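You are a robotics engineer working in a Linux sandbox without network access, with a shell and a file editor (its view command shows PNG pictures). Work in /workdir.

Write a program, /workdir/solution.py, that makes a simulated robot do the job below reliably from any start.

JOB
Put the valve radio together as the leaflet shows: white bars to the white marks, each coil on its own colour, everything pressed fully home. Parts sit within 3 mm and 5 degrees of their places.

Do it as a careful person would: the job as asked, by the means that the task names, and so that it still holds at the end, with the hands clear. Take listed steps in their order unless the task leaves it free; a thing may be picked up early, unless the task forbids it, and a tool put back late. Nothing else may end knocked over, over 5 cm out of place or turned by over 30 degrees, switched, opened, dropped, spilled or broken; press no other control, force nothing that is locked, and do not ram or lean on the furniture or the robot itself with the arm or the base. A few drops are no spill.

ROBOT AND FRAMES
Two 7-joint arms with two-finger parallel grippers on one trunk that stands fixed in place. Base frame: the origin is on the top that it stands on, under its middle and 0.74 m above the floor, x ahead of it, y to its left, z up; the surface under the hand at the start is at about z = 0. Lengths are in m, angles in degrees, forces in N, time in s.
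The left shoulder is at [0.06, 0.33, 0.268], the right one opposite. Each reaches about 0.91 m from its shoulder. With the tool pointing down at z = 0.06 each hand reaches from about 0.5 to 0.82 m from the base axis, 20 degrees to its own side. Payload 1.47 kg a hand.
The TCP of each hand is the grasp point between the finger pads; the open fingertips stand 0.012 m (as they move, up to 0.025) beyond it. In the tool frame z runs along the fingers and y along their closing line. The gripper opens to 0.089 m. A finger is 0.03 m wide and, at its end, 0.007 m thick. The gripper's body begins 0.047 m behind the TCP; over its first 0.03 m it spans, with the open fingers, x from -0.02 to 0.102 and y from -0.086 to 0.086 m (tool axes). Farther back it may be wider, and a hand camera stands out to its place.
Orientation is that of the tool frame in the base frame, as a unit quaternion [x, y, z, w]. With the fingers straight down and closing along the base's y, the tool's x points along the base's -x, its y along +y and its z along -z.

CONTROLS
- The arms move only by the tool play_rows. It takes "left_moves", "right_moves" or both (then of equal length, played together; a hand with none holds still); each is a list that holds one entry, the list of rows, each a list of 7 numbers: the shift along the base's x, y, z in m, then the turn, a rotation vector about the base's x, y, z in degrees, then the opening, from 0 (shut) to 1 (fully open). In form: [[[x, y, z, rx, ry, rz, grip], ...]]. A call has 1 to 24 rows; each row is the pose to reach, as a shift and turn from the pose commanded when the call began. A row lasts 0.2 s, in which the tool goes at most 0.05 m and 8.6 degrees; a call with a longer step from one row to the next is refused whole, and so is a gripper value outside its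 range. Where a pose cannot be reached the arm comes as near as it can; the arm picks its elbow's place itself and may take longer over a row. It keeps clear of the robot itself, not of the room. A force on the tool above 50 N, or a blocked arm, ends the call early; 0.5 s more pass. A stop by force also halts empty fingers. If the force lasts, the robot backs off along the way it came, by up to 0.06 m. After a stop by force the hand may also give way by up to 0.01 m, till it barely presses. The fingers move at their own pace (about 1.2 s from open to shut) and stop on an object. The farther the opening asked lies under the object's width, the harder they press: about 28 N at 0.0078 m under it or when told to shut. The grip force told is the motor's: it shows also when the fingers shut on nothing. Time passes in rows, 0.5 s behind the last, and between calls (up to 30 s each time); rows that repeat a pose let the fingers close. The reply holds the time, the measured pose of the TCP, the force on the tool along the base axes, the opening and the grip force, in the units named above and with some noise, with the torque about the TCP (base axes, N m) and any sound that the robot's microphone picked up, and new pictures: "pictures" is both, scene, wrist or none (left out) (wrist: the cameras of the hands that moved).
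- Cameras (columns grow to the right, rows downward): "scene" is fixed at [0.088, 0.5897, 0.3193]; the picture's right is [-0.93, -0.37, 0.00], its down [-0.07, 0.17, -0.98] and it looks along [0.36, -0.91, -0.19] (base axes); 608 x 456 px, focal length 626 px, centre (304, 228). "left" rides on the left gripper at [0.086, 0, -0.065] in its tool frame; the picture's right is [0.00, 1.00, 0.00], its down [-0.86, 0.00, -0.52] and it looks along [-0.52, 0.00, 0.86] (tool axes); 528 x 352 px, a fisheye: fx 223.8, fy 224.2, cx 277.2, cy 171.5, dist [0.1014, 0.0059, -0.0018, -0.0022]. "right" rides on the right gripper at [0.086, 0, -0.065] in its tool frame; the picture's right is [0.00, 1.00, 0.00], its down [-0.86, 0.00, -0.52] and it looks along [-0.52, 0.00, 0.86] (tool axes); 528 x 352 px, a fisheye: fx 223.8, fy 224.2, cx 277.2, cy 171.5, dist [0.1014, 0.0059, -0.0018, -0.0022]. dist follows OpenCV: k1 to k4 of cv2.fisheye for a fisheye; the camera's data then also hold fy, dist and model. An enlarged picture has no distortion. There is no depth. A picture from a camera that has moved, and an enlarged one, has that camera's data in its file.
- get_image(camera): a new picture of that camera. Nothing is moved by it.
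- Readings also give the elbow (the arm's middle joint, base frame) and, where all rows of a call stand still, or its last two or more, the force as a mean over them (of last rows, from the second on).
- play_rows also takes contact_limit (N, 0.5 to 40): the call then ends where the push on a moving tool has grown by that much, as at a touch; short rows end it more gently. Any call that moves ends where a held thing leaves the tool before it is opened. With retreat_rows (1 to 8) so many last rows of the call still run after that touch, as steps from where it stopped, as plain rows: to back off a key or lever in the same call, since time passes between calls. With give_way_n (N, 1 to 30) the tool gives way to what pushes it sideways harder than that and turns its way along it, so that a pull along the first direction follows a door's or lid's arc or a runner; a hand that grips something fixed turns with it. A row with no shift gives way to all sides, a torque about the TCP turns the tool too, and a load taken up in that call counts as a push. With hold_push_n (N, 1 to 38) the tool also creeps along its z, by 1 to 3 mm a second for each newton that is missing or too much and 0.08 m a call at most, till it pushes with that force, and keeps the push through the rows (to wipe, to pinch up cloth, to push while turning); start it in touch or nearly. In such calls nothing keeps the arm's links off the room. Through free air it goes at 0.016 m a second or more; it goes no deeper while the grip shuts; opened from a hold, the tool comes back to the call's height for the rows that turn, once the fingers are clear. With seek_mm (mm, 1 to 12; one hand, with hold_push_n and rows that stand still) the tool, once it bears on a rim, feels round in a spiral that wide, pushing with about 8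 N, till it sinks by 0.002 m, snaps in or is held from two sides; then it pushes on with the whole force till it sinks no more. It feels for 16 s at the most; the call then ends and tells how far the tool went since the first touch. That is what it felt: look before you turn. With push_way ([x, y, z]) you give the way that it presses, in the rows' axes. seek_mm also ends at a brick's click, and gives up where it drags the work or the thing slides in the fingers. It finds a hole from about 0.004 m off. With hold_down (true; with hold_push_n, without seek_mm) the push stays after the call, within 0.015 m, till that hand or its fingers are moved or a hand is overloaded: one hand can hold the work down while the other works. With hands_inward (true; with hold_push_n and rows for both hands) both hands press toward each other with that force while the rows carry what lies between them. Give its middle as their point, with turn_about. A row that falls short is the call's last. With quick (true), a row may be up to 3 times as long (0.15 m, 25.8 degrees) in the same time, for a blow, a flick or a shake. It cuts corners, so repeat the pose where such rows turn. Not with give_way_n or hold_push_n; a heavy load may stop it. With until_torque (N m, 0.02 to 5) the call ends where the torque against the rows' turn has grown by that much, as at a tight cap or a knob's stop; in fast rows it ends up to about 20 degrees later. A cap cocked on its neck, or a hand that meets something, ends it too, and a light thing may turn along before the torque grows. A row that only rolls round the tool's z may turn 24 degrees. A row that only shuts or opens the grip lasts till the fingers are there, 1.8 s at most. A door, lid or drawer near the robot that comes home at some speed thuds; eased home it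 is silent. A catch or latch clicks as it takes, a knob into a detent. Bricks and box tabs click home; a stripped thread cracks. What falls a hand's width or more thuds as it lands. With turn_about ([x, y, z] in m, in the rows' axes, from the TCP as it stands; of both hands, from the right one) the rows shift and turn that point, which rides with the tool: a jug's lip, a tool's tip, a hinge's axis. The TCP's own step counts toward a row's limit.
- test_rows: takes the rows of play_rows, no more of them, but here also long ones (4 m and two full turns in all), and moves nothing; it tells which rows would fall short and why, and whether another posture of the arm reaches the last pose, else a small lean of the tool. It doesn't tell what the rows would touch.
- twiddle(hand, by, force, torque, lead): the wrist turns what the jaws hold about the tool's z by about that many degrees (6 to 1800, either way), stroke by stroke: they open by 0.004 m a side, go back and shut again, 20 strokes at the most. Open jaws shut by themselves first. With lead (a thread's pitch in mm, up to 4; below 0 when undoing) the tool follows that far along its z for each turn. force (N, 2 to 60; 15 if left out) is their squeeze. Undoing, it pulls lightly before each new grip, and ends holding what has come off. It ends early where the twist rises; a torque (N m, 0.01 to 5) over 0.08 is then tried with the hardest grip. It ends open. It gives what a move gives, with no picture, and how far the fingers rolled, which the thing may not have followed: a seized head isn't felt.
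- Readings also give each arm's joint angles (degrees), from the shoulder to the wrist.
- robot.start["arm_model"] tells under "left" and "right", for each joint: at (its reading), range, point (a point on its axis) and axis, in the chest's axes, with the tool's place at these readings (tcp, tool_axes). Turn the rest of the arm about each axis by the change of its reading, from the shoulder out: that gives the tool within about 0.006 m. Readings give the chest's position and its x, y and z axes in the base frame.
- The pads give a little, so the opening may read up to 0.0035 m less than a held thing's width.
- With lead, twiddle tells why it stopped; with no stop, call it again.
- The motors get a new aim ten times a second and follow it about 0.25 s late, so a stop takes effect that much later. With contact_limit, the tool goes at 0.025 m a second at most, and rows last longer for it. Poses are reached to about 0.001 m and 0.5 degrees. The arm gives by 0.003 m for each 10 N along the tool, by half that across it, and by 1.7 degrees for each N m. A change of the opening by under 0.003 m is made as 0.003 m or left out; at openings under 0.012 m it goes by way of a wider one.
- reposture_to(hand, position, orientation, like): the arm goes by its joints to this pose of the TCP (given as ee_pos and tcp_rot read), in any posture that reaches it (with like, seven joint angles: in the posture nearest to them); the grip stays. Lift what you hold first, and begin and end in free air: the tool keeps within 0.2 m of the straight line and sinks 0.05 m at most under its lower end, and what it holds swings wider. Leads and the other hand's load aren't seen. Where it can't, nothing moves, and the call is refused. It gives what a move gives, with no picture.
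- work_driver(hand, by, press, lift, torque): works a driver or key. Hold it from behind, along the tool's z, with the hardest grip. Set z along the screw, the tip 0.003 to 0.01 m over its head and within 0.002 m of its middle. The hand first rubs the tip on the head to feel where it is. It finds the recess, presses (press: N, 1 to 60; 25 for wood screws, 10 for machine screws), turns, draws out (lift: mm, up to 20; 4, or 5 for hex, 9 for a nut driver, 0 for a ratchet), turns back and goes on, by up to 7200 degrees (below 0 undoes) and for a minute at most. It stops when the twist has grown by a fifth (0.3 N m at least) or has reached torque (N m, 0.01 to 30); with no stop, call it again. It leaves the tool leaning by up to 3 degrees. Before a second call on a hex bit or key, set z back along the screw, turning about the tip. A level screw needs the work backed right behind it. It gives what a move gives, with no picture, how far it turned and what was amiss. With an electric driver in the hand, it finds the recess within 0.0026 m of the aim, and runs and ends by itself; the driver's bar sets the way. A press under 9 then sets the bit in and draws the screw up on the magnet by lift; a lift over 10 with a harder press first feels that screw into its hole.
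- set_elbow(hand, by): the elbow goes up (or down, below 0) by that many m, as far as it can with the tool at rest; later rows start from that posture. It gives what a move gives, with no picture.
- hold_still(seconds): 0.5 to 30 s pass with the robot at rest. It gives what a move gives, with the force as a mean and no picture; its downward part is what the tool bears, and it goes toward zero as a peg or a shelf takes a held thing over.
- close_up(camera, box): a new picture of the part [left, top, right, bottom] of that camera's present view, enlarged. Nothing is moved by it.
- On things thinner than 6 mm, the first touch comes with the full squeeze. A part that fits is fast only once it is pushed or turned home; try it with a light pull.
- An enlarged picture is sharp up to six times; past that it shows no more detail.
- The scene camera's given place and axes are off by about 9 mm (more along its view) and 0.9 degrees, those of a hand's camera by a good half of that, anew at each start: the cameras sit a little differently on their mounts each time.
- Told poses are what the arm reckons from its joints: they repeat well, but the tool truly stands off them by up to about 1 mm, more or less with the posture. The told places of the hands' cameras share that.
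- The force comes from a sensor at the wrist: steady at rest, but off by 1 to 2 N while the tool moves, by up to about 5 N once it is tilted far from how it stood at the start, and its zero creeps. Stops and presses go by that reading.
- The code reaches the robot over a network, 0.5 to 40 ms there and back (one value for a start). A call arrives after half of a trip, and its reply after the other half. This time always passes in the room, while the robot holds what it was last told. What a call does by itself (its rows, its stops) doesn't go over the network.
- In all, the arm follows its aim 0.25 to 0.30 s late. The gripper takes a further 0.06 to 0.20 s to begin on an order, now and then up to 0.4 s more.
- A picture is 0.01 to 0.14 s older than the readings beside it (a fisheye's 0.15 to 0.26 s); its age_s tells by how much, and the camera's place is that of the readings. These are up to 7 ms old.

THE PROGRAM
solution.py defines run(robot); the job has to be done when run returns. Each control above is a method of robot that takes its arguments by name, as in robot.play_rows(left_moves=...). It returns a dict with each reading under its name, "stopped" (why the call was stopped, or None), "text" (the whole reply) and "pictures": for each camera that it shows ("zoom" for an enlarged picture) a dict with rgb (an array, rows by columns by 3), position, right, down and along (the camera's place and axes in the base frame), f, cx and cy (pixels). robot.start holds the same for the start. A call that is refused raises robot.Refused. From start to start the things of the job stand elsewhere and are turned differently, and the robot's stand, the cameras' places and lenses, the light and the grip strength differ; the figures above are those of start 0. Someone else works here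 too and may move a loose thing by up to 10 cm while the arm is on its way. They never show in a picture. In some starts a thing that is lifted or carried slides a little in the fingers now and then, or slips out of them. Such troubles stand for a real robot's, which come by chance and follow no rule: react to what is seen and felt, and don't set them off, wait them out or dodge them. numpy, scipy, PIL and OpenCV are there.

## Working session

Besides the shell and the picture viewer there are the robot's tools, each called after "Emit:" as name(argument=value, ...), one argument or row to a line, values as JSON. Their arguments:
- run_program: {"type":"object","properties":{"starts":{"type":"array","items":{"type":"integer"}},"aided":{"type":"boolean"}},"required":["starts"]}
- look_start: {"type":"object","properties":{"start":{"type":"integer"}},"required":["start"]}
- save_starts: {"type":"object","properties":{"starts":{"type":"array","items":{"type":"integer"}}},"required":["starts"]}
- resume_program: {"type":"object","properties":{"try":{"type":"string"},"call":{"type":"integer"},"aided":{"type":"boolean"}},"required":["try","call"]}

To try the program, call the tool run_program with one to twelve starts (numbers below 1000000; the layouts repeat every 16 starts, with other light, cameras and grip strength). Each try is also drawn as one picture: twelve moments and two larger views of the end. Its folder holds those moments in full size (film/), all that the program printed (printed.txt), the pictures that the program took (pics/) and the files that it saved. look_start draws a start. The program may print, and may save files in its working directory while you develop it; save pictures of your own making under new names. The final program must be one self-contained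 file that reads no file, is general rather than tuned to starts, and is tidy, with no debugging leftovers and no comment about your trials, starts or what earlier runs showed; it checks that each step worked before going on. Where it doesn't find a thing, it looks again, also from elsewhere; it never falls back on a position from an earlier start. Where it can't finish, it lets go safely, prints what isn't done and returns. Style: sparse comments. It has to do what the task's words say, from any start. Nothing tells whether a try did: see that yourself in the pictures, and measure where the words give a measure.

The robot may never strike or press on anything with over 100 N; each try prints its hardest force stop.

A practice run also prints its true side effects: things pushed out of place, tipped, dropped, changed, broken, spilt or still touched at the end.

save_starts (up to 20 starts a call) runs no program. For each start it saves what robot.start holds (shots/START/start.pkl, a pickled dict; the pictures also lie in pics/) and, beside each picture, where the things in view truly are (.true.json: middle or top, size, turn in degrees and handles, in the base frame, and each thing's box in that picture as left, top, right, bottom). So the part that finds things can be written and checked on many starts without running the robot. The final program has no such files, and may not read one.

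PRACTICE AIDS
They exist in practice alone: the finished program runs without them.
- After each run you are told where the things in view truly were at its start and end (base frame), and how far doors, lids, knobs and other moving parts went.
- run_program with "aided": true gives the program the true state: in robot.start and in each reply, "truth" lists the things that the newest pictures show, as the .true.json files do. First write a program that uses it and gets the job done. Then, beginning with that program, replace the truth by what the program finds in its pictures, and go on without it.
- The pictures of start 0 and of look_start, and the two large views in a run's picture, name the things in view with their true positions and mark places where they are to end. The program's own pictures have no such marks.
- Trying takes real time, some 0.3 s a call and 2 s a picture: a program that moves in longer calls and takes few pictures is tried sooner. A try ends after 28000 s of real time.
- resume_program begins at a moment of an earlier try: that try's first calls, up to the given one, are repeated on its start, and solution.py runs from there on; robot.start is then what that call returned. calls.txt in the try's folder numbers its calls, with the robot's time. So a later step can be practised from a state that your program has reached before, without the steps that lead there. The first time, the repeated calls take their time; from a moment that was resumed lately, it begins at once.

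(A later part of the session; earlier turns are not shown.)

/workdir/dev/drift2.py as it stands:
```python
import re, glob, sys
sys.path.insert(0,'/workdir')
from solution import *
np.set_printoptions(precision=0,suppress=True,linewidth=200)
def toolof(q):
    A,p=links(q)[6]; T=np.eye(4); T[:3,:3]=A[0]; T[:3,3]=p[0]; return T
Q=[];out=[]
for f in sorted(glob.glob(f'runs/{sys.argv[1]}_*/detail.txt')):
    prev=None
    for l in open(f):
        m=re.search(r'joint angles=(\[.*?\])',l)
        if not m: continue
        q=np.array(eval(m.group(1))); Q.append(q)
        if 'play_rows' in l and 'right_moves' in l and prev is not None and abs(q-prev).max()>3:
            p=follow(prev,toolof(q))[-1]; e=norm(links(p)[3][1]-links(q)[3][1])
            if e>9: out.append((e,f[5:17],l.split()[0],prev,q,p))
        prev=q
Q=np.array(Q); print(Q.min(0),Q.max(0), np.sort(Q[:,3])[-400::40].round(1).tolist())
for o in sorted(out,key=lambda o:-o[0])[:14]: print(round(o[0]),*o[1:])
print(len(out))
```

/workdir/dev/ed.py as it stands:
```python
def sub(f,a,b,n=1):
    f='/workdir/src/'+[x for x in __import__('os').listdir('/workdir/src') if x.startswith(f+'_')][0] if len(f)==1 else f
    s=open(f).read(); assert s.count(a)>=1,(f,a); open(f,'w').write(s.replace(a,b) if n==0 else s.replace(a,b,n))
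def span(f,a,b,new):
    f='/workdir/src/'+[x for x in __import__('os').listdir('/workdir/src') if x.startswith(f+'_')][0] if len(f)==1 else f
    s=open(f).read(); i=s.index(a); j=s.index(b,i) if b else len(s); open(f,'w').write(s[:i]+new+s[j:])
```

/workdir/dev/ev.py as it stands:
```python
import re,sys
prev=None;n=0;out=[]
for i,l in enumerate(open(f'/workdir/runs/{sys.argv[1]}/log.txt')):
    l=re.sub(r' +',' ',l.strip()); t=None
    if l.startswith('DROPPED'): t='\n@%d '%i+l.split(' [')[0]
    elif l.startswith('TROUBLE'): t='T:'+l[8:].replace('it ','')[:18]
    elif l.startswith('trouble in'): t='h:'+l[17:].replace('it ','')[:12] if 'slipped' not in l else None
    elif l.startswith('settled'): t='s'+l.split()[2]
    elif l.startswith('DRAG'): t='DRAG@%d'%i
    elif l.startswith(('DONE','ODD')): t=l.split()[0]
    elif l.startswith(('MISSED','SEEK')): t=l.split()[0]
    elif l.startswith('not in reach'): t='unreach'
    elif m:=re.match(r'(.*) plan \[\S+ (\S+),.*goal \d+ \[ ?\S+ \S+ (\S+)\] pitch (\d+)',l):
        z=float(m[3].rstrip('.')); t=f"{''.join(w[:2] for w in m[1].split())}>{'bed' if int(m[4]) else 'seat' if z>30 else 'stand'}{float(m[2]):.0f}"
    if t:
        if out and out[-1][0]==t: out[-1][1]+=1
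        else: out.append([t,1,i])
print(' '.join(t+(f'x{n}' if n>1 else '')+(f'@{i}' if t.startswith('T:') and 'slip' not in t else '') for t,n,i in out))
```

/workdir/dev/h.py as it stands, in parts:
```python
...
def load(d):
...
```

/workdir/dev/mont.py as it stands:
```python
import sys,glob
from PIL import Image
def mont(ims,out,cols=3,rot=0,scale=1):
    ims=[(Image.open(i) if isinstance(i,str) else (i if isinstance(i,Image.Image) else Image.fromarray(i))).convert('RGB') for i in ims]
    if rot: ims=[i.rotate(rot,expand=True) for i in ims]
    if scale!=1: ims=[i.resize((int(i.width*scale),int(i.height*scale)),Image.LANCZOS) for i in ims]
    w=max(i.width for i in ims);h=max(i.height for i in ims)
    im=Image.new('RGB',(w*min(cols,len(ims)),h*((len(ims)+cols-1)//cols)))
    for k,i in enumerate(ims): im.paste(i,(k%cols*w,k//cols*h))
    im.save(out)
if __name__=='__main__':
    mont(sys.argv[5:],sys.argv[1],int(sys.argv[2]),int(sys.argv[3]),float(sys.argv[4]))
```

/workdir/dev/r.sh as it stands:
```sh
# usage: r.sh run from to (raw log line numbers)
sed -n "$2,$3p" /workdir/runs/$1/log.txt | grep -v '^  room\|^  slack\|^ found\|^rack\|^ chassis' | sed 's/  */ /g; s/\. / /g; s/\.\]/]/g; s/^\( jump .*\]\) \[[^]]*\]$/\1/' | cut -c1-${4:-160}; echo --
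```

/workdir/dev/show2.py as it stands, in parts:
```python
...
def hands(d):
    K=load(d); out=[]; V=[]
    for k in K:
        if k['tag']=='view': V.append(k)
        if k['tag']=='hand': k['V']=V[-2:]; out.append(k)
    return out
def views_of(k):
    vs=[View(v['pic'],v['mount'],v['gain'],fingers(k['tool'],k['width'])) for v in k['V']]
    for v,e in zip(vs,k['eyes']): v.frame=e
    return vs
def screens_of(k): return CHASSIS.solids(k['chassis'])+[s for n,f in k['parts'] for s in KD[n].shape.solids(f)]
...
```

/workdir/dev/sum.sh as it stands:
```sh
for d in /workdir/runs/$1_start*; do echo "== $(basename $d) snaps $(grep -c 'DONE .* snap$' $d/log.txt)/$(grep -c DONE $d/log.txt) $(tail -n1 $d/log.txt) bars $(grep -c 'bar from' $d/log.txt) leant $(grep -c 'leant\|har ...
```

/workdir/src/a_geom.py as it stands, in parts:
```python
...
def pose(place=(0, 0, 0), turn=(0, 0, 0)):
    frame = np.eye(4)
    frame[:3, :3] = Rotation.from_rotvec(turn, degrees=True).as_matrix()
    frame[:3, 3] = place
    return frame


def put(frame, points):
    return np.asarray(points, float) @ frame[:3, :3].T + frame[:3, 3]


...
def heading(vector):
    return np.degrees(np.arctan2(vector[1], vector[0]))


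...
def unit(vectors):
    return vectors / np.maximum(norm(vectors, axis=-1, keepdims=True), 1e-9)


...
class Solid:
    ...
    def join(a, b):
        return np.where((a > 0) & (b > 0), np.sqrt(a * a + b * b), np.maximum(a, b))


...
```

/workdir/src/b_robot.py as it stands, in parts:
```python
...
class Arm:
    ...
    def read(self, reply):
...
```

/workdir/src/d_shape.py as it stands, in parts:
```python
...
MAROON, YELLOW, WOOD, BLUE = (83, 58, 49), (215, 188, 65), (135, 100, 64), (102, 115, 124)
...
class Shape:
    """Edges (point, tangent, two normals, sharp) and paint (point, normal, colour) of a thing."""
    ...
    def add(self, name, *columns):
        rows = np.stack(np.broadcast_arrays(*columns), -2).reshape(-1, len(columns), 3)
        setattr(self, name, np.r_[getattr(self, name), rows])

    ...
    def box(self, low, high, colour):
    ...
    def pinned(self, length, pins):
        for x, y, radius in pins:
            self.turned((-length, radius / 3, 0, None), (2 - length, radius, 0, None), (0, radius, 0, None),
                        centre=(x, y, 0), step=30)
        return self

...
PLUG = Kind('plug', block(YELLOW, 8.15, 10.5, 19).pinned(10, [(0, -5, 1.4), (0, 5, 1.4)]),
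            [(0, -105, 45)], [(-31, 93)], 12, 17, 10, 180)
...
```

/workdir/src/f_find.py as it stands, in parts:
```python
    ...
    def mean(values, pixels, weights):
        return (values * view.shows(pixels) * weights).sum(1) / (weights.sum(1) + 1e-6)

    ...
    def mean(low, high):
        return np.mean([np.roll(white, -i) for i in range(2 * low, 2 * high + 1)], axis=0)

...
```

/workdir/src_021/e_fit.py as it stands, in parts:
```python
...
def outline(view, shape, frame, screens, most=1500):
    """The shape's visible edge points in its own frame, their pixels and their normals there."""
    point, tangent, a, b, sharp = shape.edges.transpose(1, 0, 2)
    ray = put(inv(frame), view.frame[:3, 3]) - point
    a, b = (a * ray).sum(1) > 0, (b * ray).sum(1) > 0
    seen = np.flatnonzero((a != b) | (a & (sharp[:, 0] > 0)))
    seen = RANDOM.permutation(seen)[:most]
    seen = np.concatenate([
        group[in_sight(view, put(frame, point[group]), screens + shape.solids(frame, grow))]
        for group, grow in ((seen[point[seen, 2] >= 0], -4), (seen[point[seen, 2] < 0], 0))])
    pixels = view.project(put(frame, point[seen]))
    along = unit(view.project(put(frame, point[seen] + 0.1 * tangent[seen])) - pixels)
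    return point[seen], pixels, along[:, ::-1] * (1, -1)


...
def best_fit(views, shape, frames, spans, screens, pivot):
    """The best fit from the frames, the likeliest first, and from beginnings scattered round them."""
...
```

Emit:
run_program(
  starts=[69,70,91],
  aided=true,
)

```text
start 69: the program ran to its end; ended at 1096 s after 860 calls; force stops 1, the hardest at 50 N; side effects: none; picture: runs/024_start69/film.png
truly, at the start (base frame, m): radio chassis middle [0.323, -0.065, 0.028], turned -90.0 degrees; small valve middle [0.219, -0.294, 0.055], turned 103.0 degrees; small valve middle [0.248, -0.417, 0.055], turned 103.0 degrees; small valve middle [0.262, -0.475, 0.055], turned 103.0 degrees; big valve middle [0.234, -0.355, 0.068], turned 103.0 degrees; red coil middle [0.173, -0.369, 0.042], turned 103.0 degrees; green coil middle [0.202, -0.489, 0.042], turned 103.0 degrees; screening can middle [0.356, -0.341, 0.037], turned 122.0 degrees; screening can middle [0.389, -0.467, 0.037], turned 75.0 degrees; brown crystal middle [0.188, -0.431, 0.03], turned 103.0 degrees; yellow voltage plug middle [0.159, -0.308, 0.025], turned 103.0 degrees; small cream knob middle [0.332, -0.275, 0.01], turned 118.0 degrees; big black knob middle [0.454, -0.317, 0.01], turned 86.0 degrees; small cream knob middle [0.439, -0.169, 0.01], turned 84.0 degrees; valve block middle [0.211, -0.392, 0.01], turned -77.0 degrees; leaflet middle [0.602, -0.125, 0.133], turned -88.0 degrees
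truly, at the end (base frame, m): radio chassis middle [0.323, -0.065, 0.028], turned -90.0 degrees; small valve middle [0.378, -0.094, 0.08], turned 90.0 degrees; small valve middle [0.378, -0.028, 0.08], turned 90.0 degrees; small valve middle [0.378, 0.038, 0.08], turned 90.0 degrees; big valve middle [0.378, -0.164, 0.093], turned 90.0 degrees; red coil middle [0.323, 0.03, 0.072], turned 90.0 degrees; green coil middle [0.323, -0.047, 0.072], turned 90.0 degrees; screening can middle [0.323, 0.03, 0.079], turned 123.0 degrees; screening can middle [0.323, -0.047, 0.079], turned 135.0 degrees; brown crystal middle [0.323, -0.115, 0.055], turned -90.0 degrees; yellow voltage plug middle [0.323, -0.17, 0.05], turned -90.0 degrees; small cream knob middle [0.266, 0.027, 0.055], turned 118.0 degrees; big black knob middle [0.266, -0.077, 0.055], turned 87.0 degrees; small cream knob middle [0.266, -0.163, 0.055], turned 108.0 degrees; teal cell middle [0.27, 0.242, 0.038], turned 160.0 degrees; teal cell middle [0.27, 0.2, 0.038], turned 90.0 degrees

start 70: the program ran to its end; ended at 935 s after 734 calls; force stops 0; side effects: none; picture: runs/024_start70/film.png
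truly, at the start (base frame, m): radio chassis middle [0.323, -0.065, 0.028], turned -90.0 degrees; small valve middle [0.287, -0.308, 0.055], turned 82.0 degrees; small valve middle [0.269, -0.433, 0.055], turned 82.0 degrees; small valve middle [0.261, -0.492, 0.055], turned 82.0 degrees; big valve middle [0.278, -0.369, 0.068], turned 82.0 degrees; red coil middle [0.217, -0.36, 0.042], turned 82.0 degrees; green coil middle [0.199, -0.483, 0.042], turned 82.0 degrees; screening can middle [0.464, -0.359, 0.037], turned 86.0 degrees; screening can middle [0.368, -0.362, 0.037], turned 99.0 degrees; brown crystal middle [0.208, -0.424, 0.03], turned 82.0 degrees; yellow voltage plug middle [0.226, -0.299, 0.025], turned 82.0 degrees; small cream knob middle [0.368, -0.3, 0.01], turned 84.0 degrees; big black knob middle [0.455, -0.182, 0.01], turned 100.0 degrees; small cream knob middle [0.438, -0.24, 0.01], turned 81.0 degrees; leaflet middle [0.617, -0.197, 0.133], turned -93.0 degrees; valve block middle [0.243, -0.395, 0.01], turned -98.0 degrees
truly, at the end (base frame, m): radio chassis middle [0.323, -0.065, 0.028], turned -90.0 degrees; small valve middle [0.378, 0.038, 0.08], turned 90.0 degrees; small valve middle [0.378, -0.028, 0.08], turned 90.0 degrees; small valve middle [0.378, -0.094, 0.08], turned 90.0 degrees; big valve middle [0.378, -0.164, 0.093], turned 90.0 degrees; red coil middle [0.323, 0.03, 0.072], turned 90.0 degrees; screening can middle [0.323, -0.047, 0.079], turned 86.0 degrees; screening can middle [0.323, 0.03, 0.079], turned 100.0 degrees; brown crystal middle [0.323, -0.115, 0.055], turned -90.0 degrees; yellow voltage plug middle [0.323, -0.17, 0.05], turned -90.0 degrees; small cream knob middle [0.266, -0.163, 0.055],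 turned 104.0 degrees; big black knob middle [0.266, -0.077, 0.055], turned 110.0 degrees; small cream knob middle [0.266, 0.027, 0.055], turned 76.0 degrees; teal cell middle [0.27, 0.242, 0.038], turned 160.0 degrees; teal cell middle [0.27, 0.2, 0.038], turned 90.0 degrees; teal cell middle [0.316, 0.242, 0.038], turned -60.0 degrees

start 91: the program ran to its end; ended at 1067 s after 793 calls; force stops 2, the hardest at 50 N; side effects: none; picture: runs/024_start91/film.png
truly, at the start (base frame, m): radio chassis middle [0.273, -0.215, 0.028], turned -90.0 degrees; small valve middle [0.121, -0.43, 0.055], turned 113.0 degrees; small valve middle [0.171, -0.546, 0.055], turned 113.0 degrees; small valve middle [0.195, -0.601, 0.055], turned 113.0 degrees; big valve middle [0.146, -0.487, 0.068], turned 113.0 degrees; red coil middle [0.089, -0.512, 0.042], turned 113.0 degrees; green coil middle [0.138, -0.625, 0.042], turned 113.0 degrees; screening can middle [0.389, -0.523, 0.037], turned 77.0 degrees; screening can middle [0.37, -0.629, 0.037], turned 71.0 degrees; brown crystal middle [0.114, -0.57, 0.03], turned 113.0 degrees; yellow voltage plug middle [0.064, -0.455, 0.025], turned 113.0 degrees; small cream knob middle [0.341, -0.389, 0.01], turned 74.0 degrees; big black knob middle [0.294, -0.506, 0.01], turned 95.0 degrees; small cream knob middle [0.292, -0.401, 0.01], turned 109.0 degrees; valve block middle [0.13, -0.528, 0.01], turned -67.0 degrees; green contact board middle [0.36, 0.05, 0.021], turned -90.0 degrees
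truly, at the end (base frame, m): radio chassis middle [0.273, -0.215, 0.028], turned -90.0 degrees; small valve middle [0.328, -0.244, 0.08], turned 90.0 degrees; small valve middle [0.328, -0.178, 0.08], turned 90.0 degrees; small valve middle [0.328, -0.112, 0.08], turned 90.0 degrees; big valve middle [0.328, -0.314, 0.093], turned 90.0 degrees; screening can middle [0.273, -0.12, 0.079], turned 76.0 degrees; screening can middle [0.273, -0.197, 0.079], turned 141.0 degrees; brown crystal middle [0.273, -0.265, 0.055], turned -90.0 degrees; yellow voltage plug middle [0.273, -0.32, 0.05], turned 90.0 degrees; small cream knob middle [0.216, -0.313, 0.055], turned 54.0 degrees; big black knob middle [0.216, -0.227, 0.055], turned 142.0 degrees; small cream knob middle [0.216, -0.123, 0.055], turned 116.0 degrees; teal cell middle [0.22, 0.092, 0.038], turned 160.0 degrees; teal cell middle [0.22, 0.05, 0.038], turned 90.0 degrees; teal cell middle [0.266, 0.092, 0.038], turned -60.0 degrees; teal cell middle [0.266, 0.05, 0.038], turned 80.0 degrees
```

```bash
cd /workdir; sh dev/sum.sh 024; for s in 69 70 91; do python dev/ev.py 024_start$s; done; python dev/drift2.py 024; grep -A14 '^plug plan' runs/024_start69/log.txt | grep -v 'room\|slack\|chassis\|jump' | cut -c1-200 | head -20; cp -r src src_024
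```

```text
== 024_start69 snaps 13/13 calls 860 real 1010 cpu 78 MB 295 bars 12 leant 0 room 24.0
 MISSED 13.386675020526354;TROUBLE it is not where it was 790;
== 024_start70 snaps 13/13 calls 734 real 875 cpu 60 MB 272 bars 1 leant 0 room 26.0
== 024_start91 snaps 13/13 calls 793 real 978 cpu 103 MB 268 bars 3 leant 0 room 27.0
 not in reach; not in reach; ODD 3.9 snap;
smva>seat-5 DONE smva>seat-5 DONE smva>seat-15 DONE biva>seat10x2 DONE reco>seat30x2 MISSED DONE grco>seat-20 DONE ca>seat0 DONE ca>seat5 DONE cr>seat20 DONE pl>stand-30 pl>seat-15 DONE blkn>seat0 DONE crkn>seat0 DONE crkn>seat-10 T:is not where was 7@537 crkn>seat-5 DONE
smva>seat0 DONE smva>seat5 DONE smva>seat-10 DONE biva>seat0x2 DONE reco>seat15 DONE grco>seat-20 DONE ca>seat0 DONE ca>seat0 DONE cr>seat-15 DONE pl>seat-15 DONE blkn>seat-5 DONE crkn>seat0 DONE crkn>seat0 DONE
smva>seat0x2 DONE smva>seat5x2 DONE smva>seat-45 unreach smva>seat45 unreach smva>seat-15x2 DONE biva>seat15 DONE reco>seat-15 DONE grco>seat-5 DONE ca>seat0 DONE ca>seat-5 DONE cr>seat0 DONE pl>seat-35 ODD DONE blkn>seat-10 DONE crkn>seat0 DONE crkn>seat-20 DONE
[ -85.  -91.  -66.   94.  -54.   16. -155.] [ 83.  30.  45. 176.  24. 114. 160.] [167.0, 168.1, 169.1, 170.0, 171.3, 172.3, 173.0, 173.4, 173.9, 174.7]
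0
plug plan [-180.0, -30.0, -7.0, 18.5] goal 3 [ 219. -294.   20.] pitch 0 -180 cost 22 loose 0 tight 0 0 stops 2 0 (q3 -1 q4 172.7 q5 -1 er 36 s 5) (q3 -1 q4 160.9 q5 -0 er 36 s 5)
 locate [ 0.68 -0.81  0.  ] [ 158.92 -309.1    20.4 ] 15.2 q0.66 TRUTH yellow voltage plug [ 159. -308.   25.] yaw 103.0 tilt 0
 locate [-0.32  0.93 -0.  ] [ 158.6  -308.17   20.4 ] 13.1 q0.59 TRUTH yellow voltage plug [ 159. -308.   25.] yaw 103.0 tilt 0
  both [-0.08 -0.56 -0.12] [ 158.51 -308.73   20.27] q0.62
 gripped 21.1 [-0.15  0.38  0.3 ] [-0.2   0.18  0.18]
 in hand [ 0.38 -0.35 -0.33] [-0.29 -0.47 -0.37] q0.85 at [ 219.22 -293.51  130.54] 13.9 TRUTH yellow voltage plug [ 219. -294.  134.] yaw 104.0 tilt 0
   push [ 0.53 -0.11  0.15] [0.3 0.4 1.3] -15
plug plan [-180.0, -15.0, 0.0, 15.5] goal 1 [ 322. -170.   46.] pitch 0 0 cost 11 loose 0 tight 0 0 stops 1 2 (q3 -1 q4 175.5 q5 -1 er 36 s 5) (q3 23 q4 172.1 q5 -2 er 36 s 5)
 locate [ 0.51 -1.    0.  ] [ 219.17 -295.09   20.4 ] 14.3 q0.84 TRUTH yellow voltage plug [ 219. -294.   25.] yaw 103.0 tilt 0
 locate [0.02 0.45 0.  ] [ 219.19 -294.64   20.4 ] 13.2 q0.58 TRUTH yellow voltage plug [ 219. -294.   25.] yaw 103.0 tilt 0
  both [-0.26 -0.09 -0.26] [ 218.93 -294.73   20.14] q0.62
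 gripped 20.7 [-0.11  0.13  0.74] [-0.02  0.28  0.09]
 in hand [-0.18  0.41 -0.34] [-0.17  1.4   0.11] q0.79 at [ 322.24 -169.39  130.7 ] 179.8 TRUTH yellow voltage plug [ 323. -170.  135.] yaw -90.0 tilt 0
   push [-0.54  0.7   9.22] [-0.1  0.1 -0.1] -11
```

```bash
cd /workdir && n=$(grep -n '^plug plan' runs/024_start91/log.txt | head -1| cut -d: -f1); sh dev/r.sh 024_start91 $n $((n+62)) | cut -c1-170; grep -B3 'not in reach' runs/024_start91/log.txt | cut -c1-150; grep 'fall short' runs/024_start91/detail.txt | cut -c1-500
```

```text
plug plan [90.0, -35.0, -0.0, 19.3] goal 1 [ 274 -320 45] pitch 0 90 cost 23 loose 0 tight 0 1 stops 2 5 (q3 3 q4 166.1 q5 -6 er 36 s 5) (q3 -59 q4 170.8 q5 1 e
 jump [ 69 -464 223] [-79 -37 3 151 -4 101 -10]
 locate [-0.16 0.73 0 ] [ 65.1 -454.41 19.66] 23.7 q0.70 TRUTH yellow voltage plug [ 64 -455 25] yaw 113.0 tilt 0
 locate [-0.47 0.17 0 ] [ 64.63 -454.24 19.66] 23.7 q0.60 TRUTH yellow voltage plug [ 64 -455 25] yaw 113.0 tilt 0
 both [ 0.4 -1.05 0.37] [ 65.03 -455.29 20.02] q0.67
 gripped 16.0 [-0.02 -0.07 0.05] [-0.04 -0.01 -0.17]
 jump [ 274 -330 223] [ 13 -56 -39 158 3 77 79]
 in hand [ 0.58 -0.75 0.38] [0.82 1.08 1.28] q0.61 at [ 274.11 -320.05 129.38] -1.5 TRUTH yellow voltage plug [ 273 -319 134] yaw 90.0 tilt 0
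 push [0.13 0.3 9.52] [-1.2 -0.5 0.3] -12
 push [ 0.33 -0 9.22] [-2 0.2 6 ] -30
 push [ 0.23 -0.8 7.72] [-1.6 -0.8 7.8] -57
 push [ 0.13 -1.4 6.62] [-0.8 0 8.2] -39
 push [ 0.13 -1.2 6.02] [-3 -2.1 12.3] -93
 push [-0.07 -1.3 5.82] [-0.6 -1 11.1] -96
 push [-0.07 -1.4 5.12] [-3.1 -1.1 14.4] -25
 push [-0.27 -1.4 5.12] [-0.5 -0.3 12.3] -16
 push [-0.27 -1.4 5.12] [-0.6 -0.6 12.3] -6
 push [-0.27 -1.3 5.12] [-1.8 -2.2 15.3] 1
 push [-0.27 -1.3 5.12] [-2 -2.4 15.2] -21
 jump [ 275 -326 215] [ 9 -52 -18 158 0 77 163]
 push [-0.05 -0.04 5.52] [-0.1 0.1 -0.1] 0
 push [ 0.05 -0.44 5.42] [-0.9 0.9 4.8] 0
 push [ 0.45 -1.24 5.12] [-1.9 -0.4 9 ] 0
 push [ 0.65 -1.34 4.92] [-2.8 -3.5 11.6] 0
 push [ 0.75 -1.74 4.72] [-3.1 -2.6 16.2] 0
 push [ 0.95 -1.84 4.52] [-5 -1.4 21.8] 0
 push [ 0.65 -2.24 4.32] [-3.6 0.7 25.6] 0
 push [ 0.75 -2.14 4.32] [-4.7 -1.6 27.9] 0
 push [ 0.55 -2.04 4.22] [-3.7 -3 31.1] 0
 push [ 0.65 -2.04 4.12] [-5.5 -2.3 36.6] 0
 push [ 0.35 -2.04 4.22] [-4.1 0.1 40.4] 0
 push [ 0.35 -2.04 4.12] [-4.9 0.8 43.2] 0
 push [-0.05 -1.84 4.02] [-2.4 -1.1 43 ] 0
 push [-0.05 -1.84 3.92] [-2.3 -1.2 42.8] 0
 HEARD 626 snap
 ODD 3.9 snap
 jump [ 274 -328 215] [-12 -52 -7 160 14 77 160]
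 push [0.78 0.29 0.46] [-0.2 0.3 0.9] 0
 push [0.98 0.19 0.36] [-1.9 1.2 6 ] 0
 push [ 0.88 -0.11 0.16] [-2.9 2.1 11.1] 0
 push [ 0.78 -0.11 0.16] [-3.4 1.5 15.7] 0
 push [ 0.58 -0.21 0.06] [-3.9 2.9 20.8] 0
 push [ 0.58 -0.21 0.06] [-5.3 0.7 23.4] 0
 push [ 0.38 -0.21 0.06] [-0.6 1.7 20.7] 0
 push [ 0.38 -0.11 0.06] [-2.2 -1.3 22.9] 0
 push [ 0.38 -0.11 -0.04] [-3.6 -0.7 25.9] 0
 DONE -0.0 snap
black knob plan [170.0, -10.0, 0.0, 11.8] goal 1 [ 217 -227 45] pitch 0 -140 cost 9 loose 0 tight 0 2 stops 3 0 (q3 -9 q4 156.4 q5 -8 er 36 s 5) (q3 2 q4 174.3 
 jump [ 298 -507 220] [-25 -26 -7 142 -7 74 -19]
 locate [-0.16 0.2 0 ] [ 294.45 -506.11 -0.34] 0.0 q0.94 TRUTH big black knob [ 294 -506 10] yaw 95.0 tilt 0
 locate [ 0.11 -0.24 0 ] [ 294.56 -506.35 -0.34] 0.0 q0.84 TRUTH big black knob [ 294 -506 10] yaw 95.0 tilt 0
--
  jump [ 130. -427.  247.] [-35. -52.  25. 157. -13. 104. -48.] [-0. -0.  0.  0.  0. -0.  0.]
  room 36.0 
  slack 7.2
 not in reach
--
  jump [ 130. -427.  247.] [-35. -52.  25. 157. -13. 104. 132.] [-1. -0.  1.  0.  0. -0. -0.]
  room 36.0 
  slack 7.2
 not in reach
175 test_rows {'right_moves': ([0.0, 0.0, -0.1721, 0.0, 0.0, 0.0, 0.5056], 6)} -> None ["right hand would fall short: row 4, 5, 6 (row 4: the arm would meet the robot's body; short by 0.026 m and 0.0 degrees; no clear posture reaches the last pose from here; it does with the tool turned by [10.0, 4.0, -11.0] degrees about the base axes)"]
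178 test_rows {'right_moves': ([0.0, 0.0, -0.1721, 0.0, 0.0, 0.0, 0.5056], 6)} -> None ["right hand would fall short: row 4, 5, 6 (row 4: the arm would meet the robot's body; short by 0.026 m and 0.0 degrees; no clear posture reaches the last pose from here; it does with the tool turned by [3.0, 13.0, -7.0] degrees about the base axes)"]
```

```bash
cd /workdir && cat > dev/snapf.py <<'E'
import re,glob,sys,collections,numpy as np
R=collections.defaultdict(list)
for f in sorted(sum((glob.glob(f'runs/{a}_*/log.txt') for a in sys.argv[1:]),[])):
    kind=None;mx=0
    for l in open(f):
        if m:=re.match(r'([a-z ]+?) (plan|\[|yaw)',l):
            if not l.startswith(' '): kind=m[1]; mx=0
        if m:=re.match(r'\s+push \[(.*?)\] \[(.*?)\]',l):
            v=[float(x) for x in m[2].split()]; mx=max(mx,v[2])
        if 'HEARD' in l and 'snap' in l: R[kind].append((mx,f[5:16].replace('_start',':'))); mx=0
for k,v in R.items():
    v.sort(); print(k,len(v),np.percentile([a for a,_ in v],[10,50,90]).round(),[(round(a),b) for a,b in v[-5:]])
E
python dev/snapf.py 018 019 020 023 024
```

```text
small valve 123 [15. 16. 17.] [(17, '018:36'), (17, '019:59'), (17, '020:69'), (17, '020:71'), (18, '019:51')]
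big valve 41 [16. 16. 17.] [(17, '023:78'), (17, '020:69'), (17, '018:46'), (17, '023:70'), (17, '023:83')]
red coil 41 [16. 21. 26.] [(26, '020:74'), (27, '019:44'), (27, '020:68'), (29, '018:41'), (29, '019:55')]
green coil 40 [15. 21. 27.] [(27, '019:42'), (27, '023:78'), (27, '019:51'), (28, '018:33'), (28, '020:66')]
can 81 [13. 17. 23.] [(24, '020:67'), (24, '018:43'), (25, '019:47'), (25, '019:52'), (25, '020:66')]
crystal 41 [13. 20. 25.] [(25, '024:70'), (25, '023:70'), (26, '019:62'), (26, '018:37'), (26, '020:70')]
plug 38 [13. 21. 25.] [(25, '020:65'), (25, '020:70'), (26, '023:83'), (36, '023:78'), (43, '024:91')]
black knob 41 [14. 22. 28.] [(28, '019:54'), (28, '019:55'), (29, '020:74'), (31, '020:72'), (31, '023:78')]
cream knob 81 [13. 20. 27.] [(27, '018:41'), (28, '019:51'), (29, '018:46'), (29, '020:64'), (39, '020:67')]
```

```bash
cd /workdir && n=$(grep -n '^plug plan' runs/023_start78/log.txt | head -1| cut -d: -f1); sh dev/r.sh 023_start78 $n $((n+62)) | cut -c1-150 | awk '/DONE/{print;exit}1'; for r in 018_start35 018_start43 018_start46 019_start51 019_start59 019_start62 020_start67 020_start75 023_start83; do grep -A16 '^plug' runs/$r/log.txt | grep '^plug\|in hand' | cut -c1-150 | sed 's/yellow voltage plug//'; done
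```

```text
plug plan [90.0, -35.0, -0.0, 19.3] goal 1 [ 273 -320 45] pitch 0 90 cost 19 loose 0 tight 0 1 stops 3 0 (q4 164.7 q5 -8 er 36 s 5) (q4 170.8 q5 1 er 
 jump [ 59 -479 223] [-90 -37 13 150 -5 99 -22]
 locate [ 0.68 -0.23 0 ] [ 54.59 -470.85 20.11] 31.2 q0.73 TRUTH yellow voltage plug [ 54 -471 25] yaw 121.0 tilt 0
 locate [-0.79 0.29 0 ] [ 53.79 -470.57 20.11] 31.0 q0.65 TRUTH yellow voltage plug [ 54 -471 25] yaw 121.0 tilt 0
 both [ 1.07 -1.37 0.98] [ 54.87 -471.93 21.09] q0.66
 gripped 15.9 [0.26 0.42 0.18] [ 0.13 0.04 -0.13]
 jump [ 273 -330 223] [ 12 -56 -38 158 4 78 79]
 in hand [ 1.29 -0.6 0.38] [-0.04 1.97 1.71] q0.59 at [ 273.16 -320.9 129.02] -1.4 TRUTH yellow voltage plug [ 273 -319 134] yaw 90.0 tilt 0
 push [ 0.21 0.39 10.06] [ 0.3 -0.2 0.9] 33
 push [-0.09 -0.51 9.96] [0.3 1.7 6.9] 22
 push [ 0.01 -0.61 9.96] [-1.5 1.3 13.6] 34
 push [ 0.01 -0.61 9.96] [-1.6 1.3 13.7] 23
 push [-0.09 -0.41 9.96] [-1.2 0 13.3] 38
 MISSED 9.960590309843269
 in hand [ 0.54 -0.19 -0.28] [0.71 0.45 0.34] q0.57 at [ 271.97 -320.63 129.87] -0.2 TRUTH yellow voltage plug [ 272 -318 134] yaw 92.0 tilt 2
 push [-0.12 -0.53 10.03] [-0.3 -0.1 1 ] -3
 push [ 0.58 -0.83 9.93] [0 0.1 6.7] 30
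 push [ 0.68 -0.93 9.83] [-2.3 0.7 13.8] 6
 push [ 0.68 -0.83 9.83] [-1.6 -0.1 13.2] -7
 push [ 0.38 -0.93 9.83] [ 1.6 0.9 12 ] 17
 push [ 0.68 -0.73 9.93] [-1.1 -0.4 15.9] 9
 SEEK [ 0.08 -3.03 4.63]
 push [-0 -0 4.63] [0.5 0.1 0.4] -44
 push [ 0.1 -0.2 4.53] [-1.4 0.8 7.5] -38
 push [ 0.1 -0.3 4.23] [-1.9 1 9.9] -45
 push [ 0.1 -0.5 3.83] [-1.8 0.5 13.1] -34
 push [ 0.1 -0.5 3.83] [-1.8 0.7 13.2] -24
 push [-0 -0.5 3.83] [-1.2 -0.3 12.9] -26
 jump [ 274 -326 215] [ 8 -52 -18 158 0 77 163]
 push [ 0.58 -0.41 3.56] [0 0 0.5] 0
 push [ 0.88 -0.61 3.56] [-1.2 -0.1 5.5] 0
 push [ 1.28 -0.71 3.46] [-3 -1.3 10.4] 0
 push [ 1.08 -1.21 3.06] [-2.9 -0.9 14.1] 0
 push [ 1.08 -1.21 2.96] [-3.1 -1.6 16.6] 0
 push [ 0.48 -1.51 3.06] [-2.9 -0.1 21.1] 0
 push [ 0.58 -1.51 2.96] [-4.6 1 26.8] 0
 push [ 0.38 -1.41 2.86] [-3.6 -0.1 29.7] 0
 push [ 0.48 -1.41 2.76] [-5.3 1.1 35.6] 0
 HEARD 656 snap
 DONE 2.3 snap
plug [0.57]
plug plan 90 90 -35 cost 16 tight 0 1 stops 0 0 lift 170 [-81. -36.  11. 150.  -1. 100. -12.]
 in hand [-0.69 -0.09  0.93] [ 0.07  1.41 -0.04] q0.61 at [ 272.74 -318.54  129.33] 0.3 TRUTH  [ 273. -319.  134.] yaw 90.0 tilt 0
plug [0.66]
plug [0.81]
 in hand [ 0.18 -0.64  0.25] [-0.07  0.04  0.  ] q0.80 at [ 273.11 -197.64  128.79] 69.8 TRUTH screening can [ 273. -197.  166.] yaw 142.0 tilt 0
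plug plan 90 90 -35 cost 17 tight 0 1 stops 0 0 lift 170 [-94. -39.  15. 151.  -1. 101. -18.]
 in hand [-0.62 -0.32  0.73] [-0.26 -0.48  0.56] q0.63 at [ 272.43 -319.4   129.48] -0.6 TRUTH  [ 273. -319.  135.] yaw 90.0 tilt 0
plug [0.68]
plug plan 90 90 -35 cost 17 tight 0 1 stops 0 0 lift 170 [-102.  -39.   23.  150.   -2.   98.  -28.]
 in hand [ 0.74 -0.59 -0.53] [-0.48  0.58  1.2 ] q0.62 at [ 273.65 -322.16  131.  ] -0.5 TRUTH  [ 274. -320.  135.] yaw 90.0 tilt 0
plug plan (90, -35, 0) 90 cost 16 tight 0 1 stops 0 0 lift 170 [-81. -36.  11. 150.  -1. 100. -12.]
 in hand [-0.2  -0.34  0.47] [-0.1  -0.78  1.44] q0.58 at [ 273.35 -319.54  130.21] -0.9 TRUTH  [ 273. -319.  135.] yaw 90.0 tilt 0
plug plan (90, -35, 0) 90 cost 17 tight 0 1 stops 0 0 lift 170 [-94. -39.  15. 151.  -1. 101. -18.]
 in hand [ 0.92 -0.15 -0.32] [-0.26  1.9   1.28] q0.59 at [ 273.06 -321.59  129.98] -1.2 TRUTH  [ 273. -320.  135.] yaw 90.0 tilt 0
plug plan (90, -35, 0) 90 cost 17 tight 0 1 stops 0 0 lift 170 [-101.  -39.   23.  150.   -2.   98.  -28.]
 in hand [ 1.31 -0.68  1.92] [-0.05  1.11  0.52] q0.58 at [ 273.55 -319.61  127.6 ] -0.4 TRUTH  [ 274. -319.  132.] yaw 90.0 tilt 1
plug plan (90, -35, 0) 90 cost 16 tight 0 1 stops 0 0 lift 170 [-81. -36.  11. 150.  -1. 100. -12.]
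 in hand [2.57 0.05 1.71] [-0.23  4.6   0.92] q0.59 at [ 273.06 -321.15  127.4 ] -0.4 
 in hand [-0.02 -0.45  0.24] [0.86 0.12 1.24] q0.59 at [ 273.03 -320.26  129.67] -1.3 
plug plan (90, -35, 0) 90 cost 17 tight 0 1 stops 0 0 lift 170 [-94. -39.  15. 151.  -1. 101. -18.]
 in hand [ 1.08 -0.26 -0.57] [0.21 0.89 1.8 ] q0.63 at [ 272.87 -321.09  129.76] -1.4 
plug plan [90.0, -35.0, -0.0, 19.3] goal 1 [ 273. -320.   45.] pitch 0 90 cost 16 loose 0 tight 0 1 stops 0 0 (q4 164.6 q5 0 er 36 s 5) (q4 170.9 q5 1
 in hand [ 0.11 -0.31  0.72] [-0.1   1.78  1.3 ] q0.59 at [ 273.55 -319.85  129.39] -1.0 TRUTH  [ 274. -319.  134.] yaw 90.0 tilt 0
```

```bash
cd /workdir && cat dev/show2.py; python - <<'E'
import pickle
for r in '023_start78','024_start91':
    K=pickle.load(open(f'/workdir/runs/{r}/S.pkl','rb')); print([i for i,k in enumerate(k for k in K if k['tag']=='hand') if k['kind']=='plug'])
E
```

```text
exec(open('dev/h.py').read())
KD={k.name:k for k in KINDS}
def hands(d):
    K=load(d); out=[]; V=[]
    for k in K:
        if k['tag']=='view': V.append(k)
        if k['tag']=='hand': k['V']=V[-2:]; out.append(k)
    return out
def views_of(k):
    vs=[View(v['pic'],v['mount'],v['gain'],fingers(k['tool'],k['width'])) for v in k['V']]
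    for v,e in zip(vs,k['eyes']): v.frame=e
    return vs
def screens_of(k): return CHASSIS.solids(k['chassis'])+[s for n,f in k['parts'] for s in KD[n].shape.solids(f)]
def tiles(ims,n,name='v/show.png'):
    h=max(i.shape[0] for i in ims); w=max(i.shape[1] for i in ims)
    out=np.zeros((h*-(-len(ims)//n),w*n,3),np.uint8)
    for j,im in enumerate(ims): out[j//n*h:j//n*h+im.shape[0],j%n*w:j%n*w+im.shape[1]]=im
    cv2.imwrite(name,out[...,::-1])
def crop(v,k,frame,H=520):
    sh=KD[k['kind']].shape; px=v.project(put(frame,sh.edges[:,0])); lo=(px.min(0)-14).clip(0).astype(int); hi=(px.max(0)+14).astype(int)
    s=H/(hi[1]-lo[1]); im=cv2.resize(u8(v.rgb)[lo[1]:hi[1],lo[0]:hi[0]],None,fx=s,fy=s,interpolation=cv2.INTER_CUBIC); im=u8(255*(im/255.)**.7)
    for p in outline(v,sh,frame,screens_of(k))[1]:
        x,y=np.rint((p-lo+.5)*s-.5).astype(int)
        if 0<=y<im.shape[0] and 0<=x<im.shape[1]: im[y,x]=(0,255,255)
    return im
if __name__=='__main__':
    ims=[]
    for a in sys.argv[1:]:
        d,i=a.split(':'); H=hands('runs/'+d)
        for i in i.split(','):
            k=H[int(i)]; ims+=[crop(v,k,k['frame']) for v in views_of(k)]
    H=max(i.shape[0] for i in ims); cv2.imwrite('v/show.png',np.hstack([np.pad(i,((0,H-i.shape[0]),(0,0),(0,0))) for i in ims])[...,::-1])
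[11, 12]
[9]
```

```bash
cd /workdir && python dev/show2.py 023_start78:11 024_start91:9
```

```text
(no output)
```

View /workdir/v/show.png

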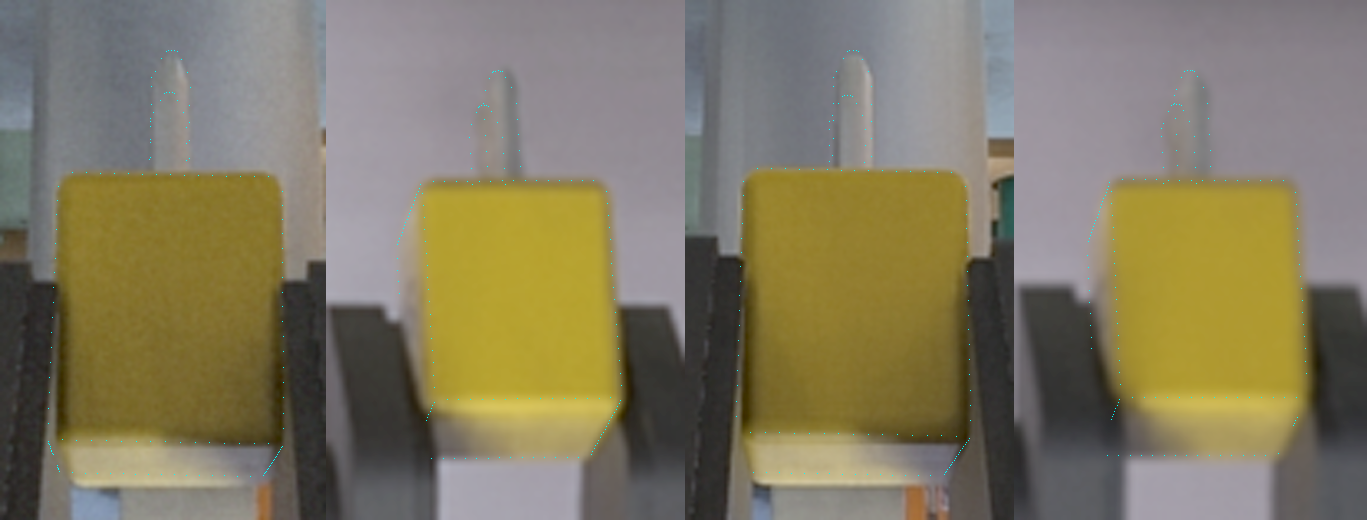

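```bash
cd /workdir && cat dev/h.py; cat > dev/t15.py <<'E'
exec(open('dev/show2.py').read().split("if __name")[0])
import os
if not os.path.exists('dev/flat.pkl'):
    out=[]
    for d in sorted(glob.glob('runs/01[89]_*')+glob.glob('runs/02[34]_*')):
        for k in hands(d):
            if k['kind'] in('plug','crystal') and 'eyes' in k and k['frame'][1,3]>-330 and k['frame'][0,3]>260:
                T=[t for v in k['V'] for t in (v.get('truth') or []) if k['kind'] in t['name']]
                if T: k['T']=T[0]; k['d']=d[5:]; out.append(k)
    pickle.dump(out,open('dev/flat.pkl','wb'))
H=pickle.load(open('dev/flat.pkl','rb')); print(len(H))
E
python dev/t15.py
```

```text
import sys,glob,pickle,os
sys.path.insert(0,'/workdir/dev')
from mont import mont
for _f in sorted(glob.glob('/workdir/src/[a-w]_*.py')): exec(compile(open(_f).read(),_f,'exec'))
np.set_printoptions(precision=2, suppress=True, linewidth=200)
def dbg(*a): print(*a)
def keep(*a,**k): pass
def u8(a): return np.clip(a,0,255).astype(np.uint8)
def load(d):
    K=pickle.load(open(d+'/S.pkl','rb')); pics={k['call']:k for k in K if k['tag']=='pic'}; out=[]
    for k in pics.values():
        if isinstance(k['pic']['rgb'],bytes): k['pic']['rgb']=cv2.imdecode(np.frombuffer(k['pic']['rgb'],np.uint8),1)
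    for k in K:
        if k['tag']!='pic':
            c=max([c for c in pics if c<=k['call']],default=None)
            out.append({**(pics[c] if c else {}),**k})
    return out
def things(k):
    T=k.get('truth') or []; return T['things'] if isinstance(T,dict) else T
SURV=sorted(glob.glob('/workdir/runs/01[23]_*'))
def draw(v,items,scale=1):
    im=cv2.resize(u8(v.rgb),None,fx=scale,fy=scale,interpolation=cv2.INTER_CUBIC)
    for shape,frame,*scr in items:
        for p in outline(v,shape,frame,scr[0] if scr else [])[1]:
            x,y=np.rint((p+.5)*scale-.5).astype(int); im[y,x]=(0,255,255)
    return im
def nearby(S,*a): return STraceback (most recent call last):
  File "/workdir/dev/t15.py", line 6, in <module>
    for k in hands(d):
             ~~~~~^^^
  File "<string>", line 4, in hands
  File "<string>", line 10, in load
FileNotFoundError: [Errno 2] No such file or directory: 'runs/018_start32/S.pkl'
```

```bash
cd /workdir && ls runs/*/S.pkl | cut -d/ -f2 | tr '\n' ' '; df -h . | tail -1; sed -i "s#for k in hands(d):#for k in hands(d) if os.path.exists(d+'/S.pkl') else []:#; s#(v.get('truth') or \[\])#things(v)#" dev/t15.py; cat >> dev/t15.py <<'E'
from multiprocessing import Pool
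def rounded(colour,x,y,h,c,inset,pins):
    s=Shape((x,y,0,h,0)); centre,half=h/2*Z,np.array([x,y,h/2]); faces=[X,Y,Z,-X,-Y,-Z]
    for i,a in enumerate(faces):
        for b in faces[:i]:
            if not a@b:
                m,r=centre+half*(a+b),(half-.5)*np.cross(a,b)
                for off,n1,n2,sharp in (c*b,a,a+b,0),(c*a,b,a+b,0),(inset*(a+b),a,b,2):
                    s.add('edges',np.linspace(m-off-r,m-off+r,int(2*norm(r))+2)[1:-1],unit(r),n1,n2,sharp)
    return s.pinned(10,pins)
src=open('src/e_fit.py').read(); exec(src.replace("(a != b) | (a & (sharp[:, 0] > 0))","(a != b) & (sharp[:,0]<2) | (a & b & (sharp[:, 0] > 0))"))
def job(a):
    name,x,y,h,c,spans=a; E=[]
    for k in H:
        if k['kind']!=name: continue
        kind=KD[name]; sh=kind.shape if not c else rounded(0,x,y,h,c,.5,[(0,-5,1.4),(0,5,1.4)] if kind is PLUG else [(0,-6.25,1.3),(0,6.25,1.3)])
        f0=k['tool']@k['hold']
        f,q=best_fit(views_of(k),sh,[f0],spans,screens_of(k),k['tool']@pose(kind.depth*Z))
        true=np.multiply(k['T']['centre'],1000); true[:2]+=k['chassis'][:2,3]-(np.round((k['chassis'][:2,3]-(23,35))/50)*50+(23,35))
        E.append([abs(k['tool'][1,0])>.5 and k['tool'][2,2]>-.9,*(put(f,(sh.height-10)/2*Z)-true),(heading(f[:,0])-k['T']['yaw'])%180-90,q,*(put(f0,(sh.height-10)/2*Z)-true)[:2]])
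    E=np.array(E); return str(a)+''.join(f'\n   {len(S)} {S.mean(0)[1:]} {S.std(0)[1:]}' for S in (E[E[:,0]==0],E[E[:,0]==1]) if len(S))
A=(3,1.5,5,3,6,4); B=(3,1.5,5,1,6,1)
for r in Pool(2).map(job,eval(sys.argv[1])): print(r)
E
time python dev/t15.py "[('plug',0,0,0,0,A),('plug',0,0,0,0,B),('plug',8,10.5,19,1,A),('plug',8.15,10.5,19,1,A),('plug',8,10.5,19,1,B),('crystal',0,0,0,0,A),('crystal',6,10.5,29,1,A),('crystal',6,10.5,29,1,B)]"
```

```text
002_start0 003_start0 005_start0 006_start0 007_start0 008_start0 009_start0 010_start0 012_start17 012_start19 013_start16 013_start20 013_start21 013_start22 013_start23 013_start24 013_start25 013_start26 013_start27 013_start29 013_start30 013_start31 017_start5 017_start9 022_start1024 022_start1026 023_start69 023_start70 023_start78 023_start83 024_start69 024_start70 024_start91 /dev/vda        252G  3.7G   78G   5% /
24
('plug', 0, 0, 0, 0, (3, 1.5, 5, 3, 6, 4))
   13 [ 0.05  0.29  0.28 -0.02  0.74 -0.18 -0.04] [0.31 0.29 0.34 0.36 0.04 0.54 0.46]
   4 [ 0.34 -1.5  -0.09 -1.6   0.58 -0.16 -1.25] [0.34 0.74 0.3  0.51 0.01 0.3  0.46]
('plug', 0, 0, 0, 0, (3, 1.5, 5, 1, 6, 1))
   13 [ 0.06  0.29  0.29 -0.01  0.74 -0.18 -0.04] [0.3  0.29 0.34 0.24 0.03 0.54 0.46]
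   4 [ 0.25 -1.41 -0.08 -0.72  0.58 -0.16 -1.25] [0.34 0.7  0.31 0.35 0.02 0.3  0.46]
('plug', 8, 10.5, 19, 1, (3, 1.5, 5, 3, 6, 4))
   13 [-0.23  0.39  0.45 -0.87  0.65 -0.18 -0.04] [0.67 0.27 0.53 1.49 0.03 0.54 0.46]
   4 [ 0.43  0.33  0.15  1.27  0.55 -0.16 -1.25] [0.56 0.69 0.37 0.75 0.02 0.3  0.46]
('plug', 8.15, 10.5, 19, 1, (3, 1.5, 5, 3, 6, 4))
   13 [-0.5   0.41  0.64 -1.46  0.65 -0.18 -0.04] [0.66 0.32 0.63 1.24 0.02 0.54 0.46]
   4 [ 0.26  0.23  0.2   1.26  0.56 -0.16 -1.25] [0.51 0.56 0.56 0.92 0.03 0.3  0.46]
('plug', 8, 10.5, 19, 1, (3, 1.5, 5, 1, 6, 1))
   13 [-0.01  0.55  0.36 -0.37  0.65 -0.18 -0.04] [0.53 0.3  0.59 0.39 0.03 0.54 0.46]
   4 [ 0.12  0.39  0.2  -0.1   0.55 -0.16 -1.25] [0.42 0.53 0.58 0.65 0.03 0.3  0.46]
('crystal', 0, 0, 0, 0, (3, 1.5, 5, 3, 6, 4))
   7 [ 0.16 -0.17  0.04 -0.05  0.77  0.15  0.08] [0.34 0.27 0.41 0.22 0.04 1.22 0.29]
('crystal', 6, 10.5, 29, 1, (3, 1.5, 5, 3, 6, 4))
   7 [ 0.1  -0.13  0.31  0.64  0.69  0.15  0.08] [0.32 0.32 0.54 0.46 0.03 1.22 0.29]
('crystal', 6, 10.5, 29, 1, (3, 1.5, 5, 1, 6, 1))
   7 [ 0.08 -0.12  0.38  0.32  0.7   0.15  0.08] [0.37 0.46 0.57 0.24 0.04 1.22 0.29]
real	0m22.762s
user	0m37.019s
sys	0m1.215s
```

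```bash
cd /workdir && python - <<'E'
exec(open('dev/ed.py').read())
sub('dev/t15.py',"    s=Shape((x,y,0,h,0)); ","    if c<0: return Shape((x,y,0,h,0)).box((-x,-y,-c),(x,y,h+c),YELLOW).pinned(10,pins)\n    s=Shape((x,y,0,h,0)); ")
E
python dev/t15.py "[('plug',x,y,19,c,B) for x,y,c in [(7.8,10,-.6),(7.8,10,-.4),(7.65,10,-.4),(7.8,10.2,-.4),(7.9,10.2,-.4),(7.9,10.2,-.3),(8,10.5,1.5)]]" | cut -c1-100
```

```text
24
('plug', 7.8, 10, 19, -0.6, (3, 1.5, 5, 1, 6, 1))
   13 [ 0.02  0.3   0.31  0.14  0.73 -0.18 -0.04] [0.26 0.28 0.32 0.32 0.03 0.54 0.46]
   4 [ 0.28 -1.26 -0.11 -0.6   0.56 -0.16 -1.25] [0.36 0.82 0.32 0.43 0.01 0.3  0.46]
('plug', 7.8, 10, 19, -0.4, (3, 1.5, 5, 1, 6, 1))
   13 [ 0.02  0.3   0.34  0.15  0.72 -0.18 -0.04] [0.22 0.28 0.33 0.24 0.02 0.54 0.46]
   4 [ 0.21 -0.37  0.1  -0.54  0.56 -0.16 -1.25] [0.36 0.51 0.32 0.35 0.01 0.3  0.46]
('plug', 7.65, 10, 19, -0.4, (3, 1.5, 5, 1, 6, 1))
   13 [ 0.1   0.3   0.3   0.17  0.74 -0.18 -0.04] [0.23 0.28 0.3  0.27 0.03 0.54 0.46]
   4 [ 0.21 -0.55  0.12 -0.78  0.58 -0.16 -1.25] [0.36 0.6  0.32 0.51 0.02 0.3  0.46]
('plug', 7.8, 10.2, 19, -0.4, (3, 1.5, 5, 1, 6, 1))
   13 [ 0.13  0.4   0.26  0.11  0.7  -0.18 -0.04] [0.37 0.28 0.45 0.37 0.03 0.54 0.46]
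   4 [ 0.23 -0.39  0.11 -0.65  0.56 -0.16 -1.25] [0.37 0.6  0.33 0.66 0.01 0.3  0.46]
('plug', 7.9, 10.2, 19, -0.4, (3, 1.5, 5, 1, 6, 1))
   13 [ 0.07  0.4   0.34 -0.09  0.68 -0.18 -0.04] [0.47 0.3  0.48 0.36 0.04 0.54 0.46]
   4 [ 0.2  -0.34  0.1  -0.52  0.55 -0.16 -1.25] [0.39 0.63 0.33 0.45 0.03 0.3  0.46]
('plug', 7.9, 10.2, 19, -0.3, (3, 1.5, 5, 1, 6, 1))
   13 [ 0.33  0.4   0.22  0.05  0.66 -0.18 -0.04] [0.66 0.28 0.65 0.27 0.05 0.54 0.46]
   4 [ 0.15 -0.1   0.16 -0.47  0.53 -0.16 -1.25] [0.42 0.98 0.34 0.62 0.03 0.3  0.46]
('plug', 8, 10.5, 19, 1.5, (3, 1.5, 5, 1, 6, 1))
   13 [-0.19  0.52  0.33 -0.22  0.69 -0.18 -0.04] [0.23 0.3  0.32 0.41 0.03 0.54 0.46]
   4 [ 0.21 -0.3  -0.02 -0.4   0.59 -0.16 -1.25] [0.39 0.68 0.36 0.62 0.02 0.3  0.46]
```

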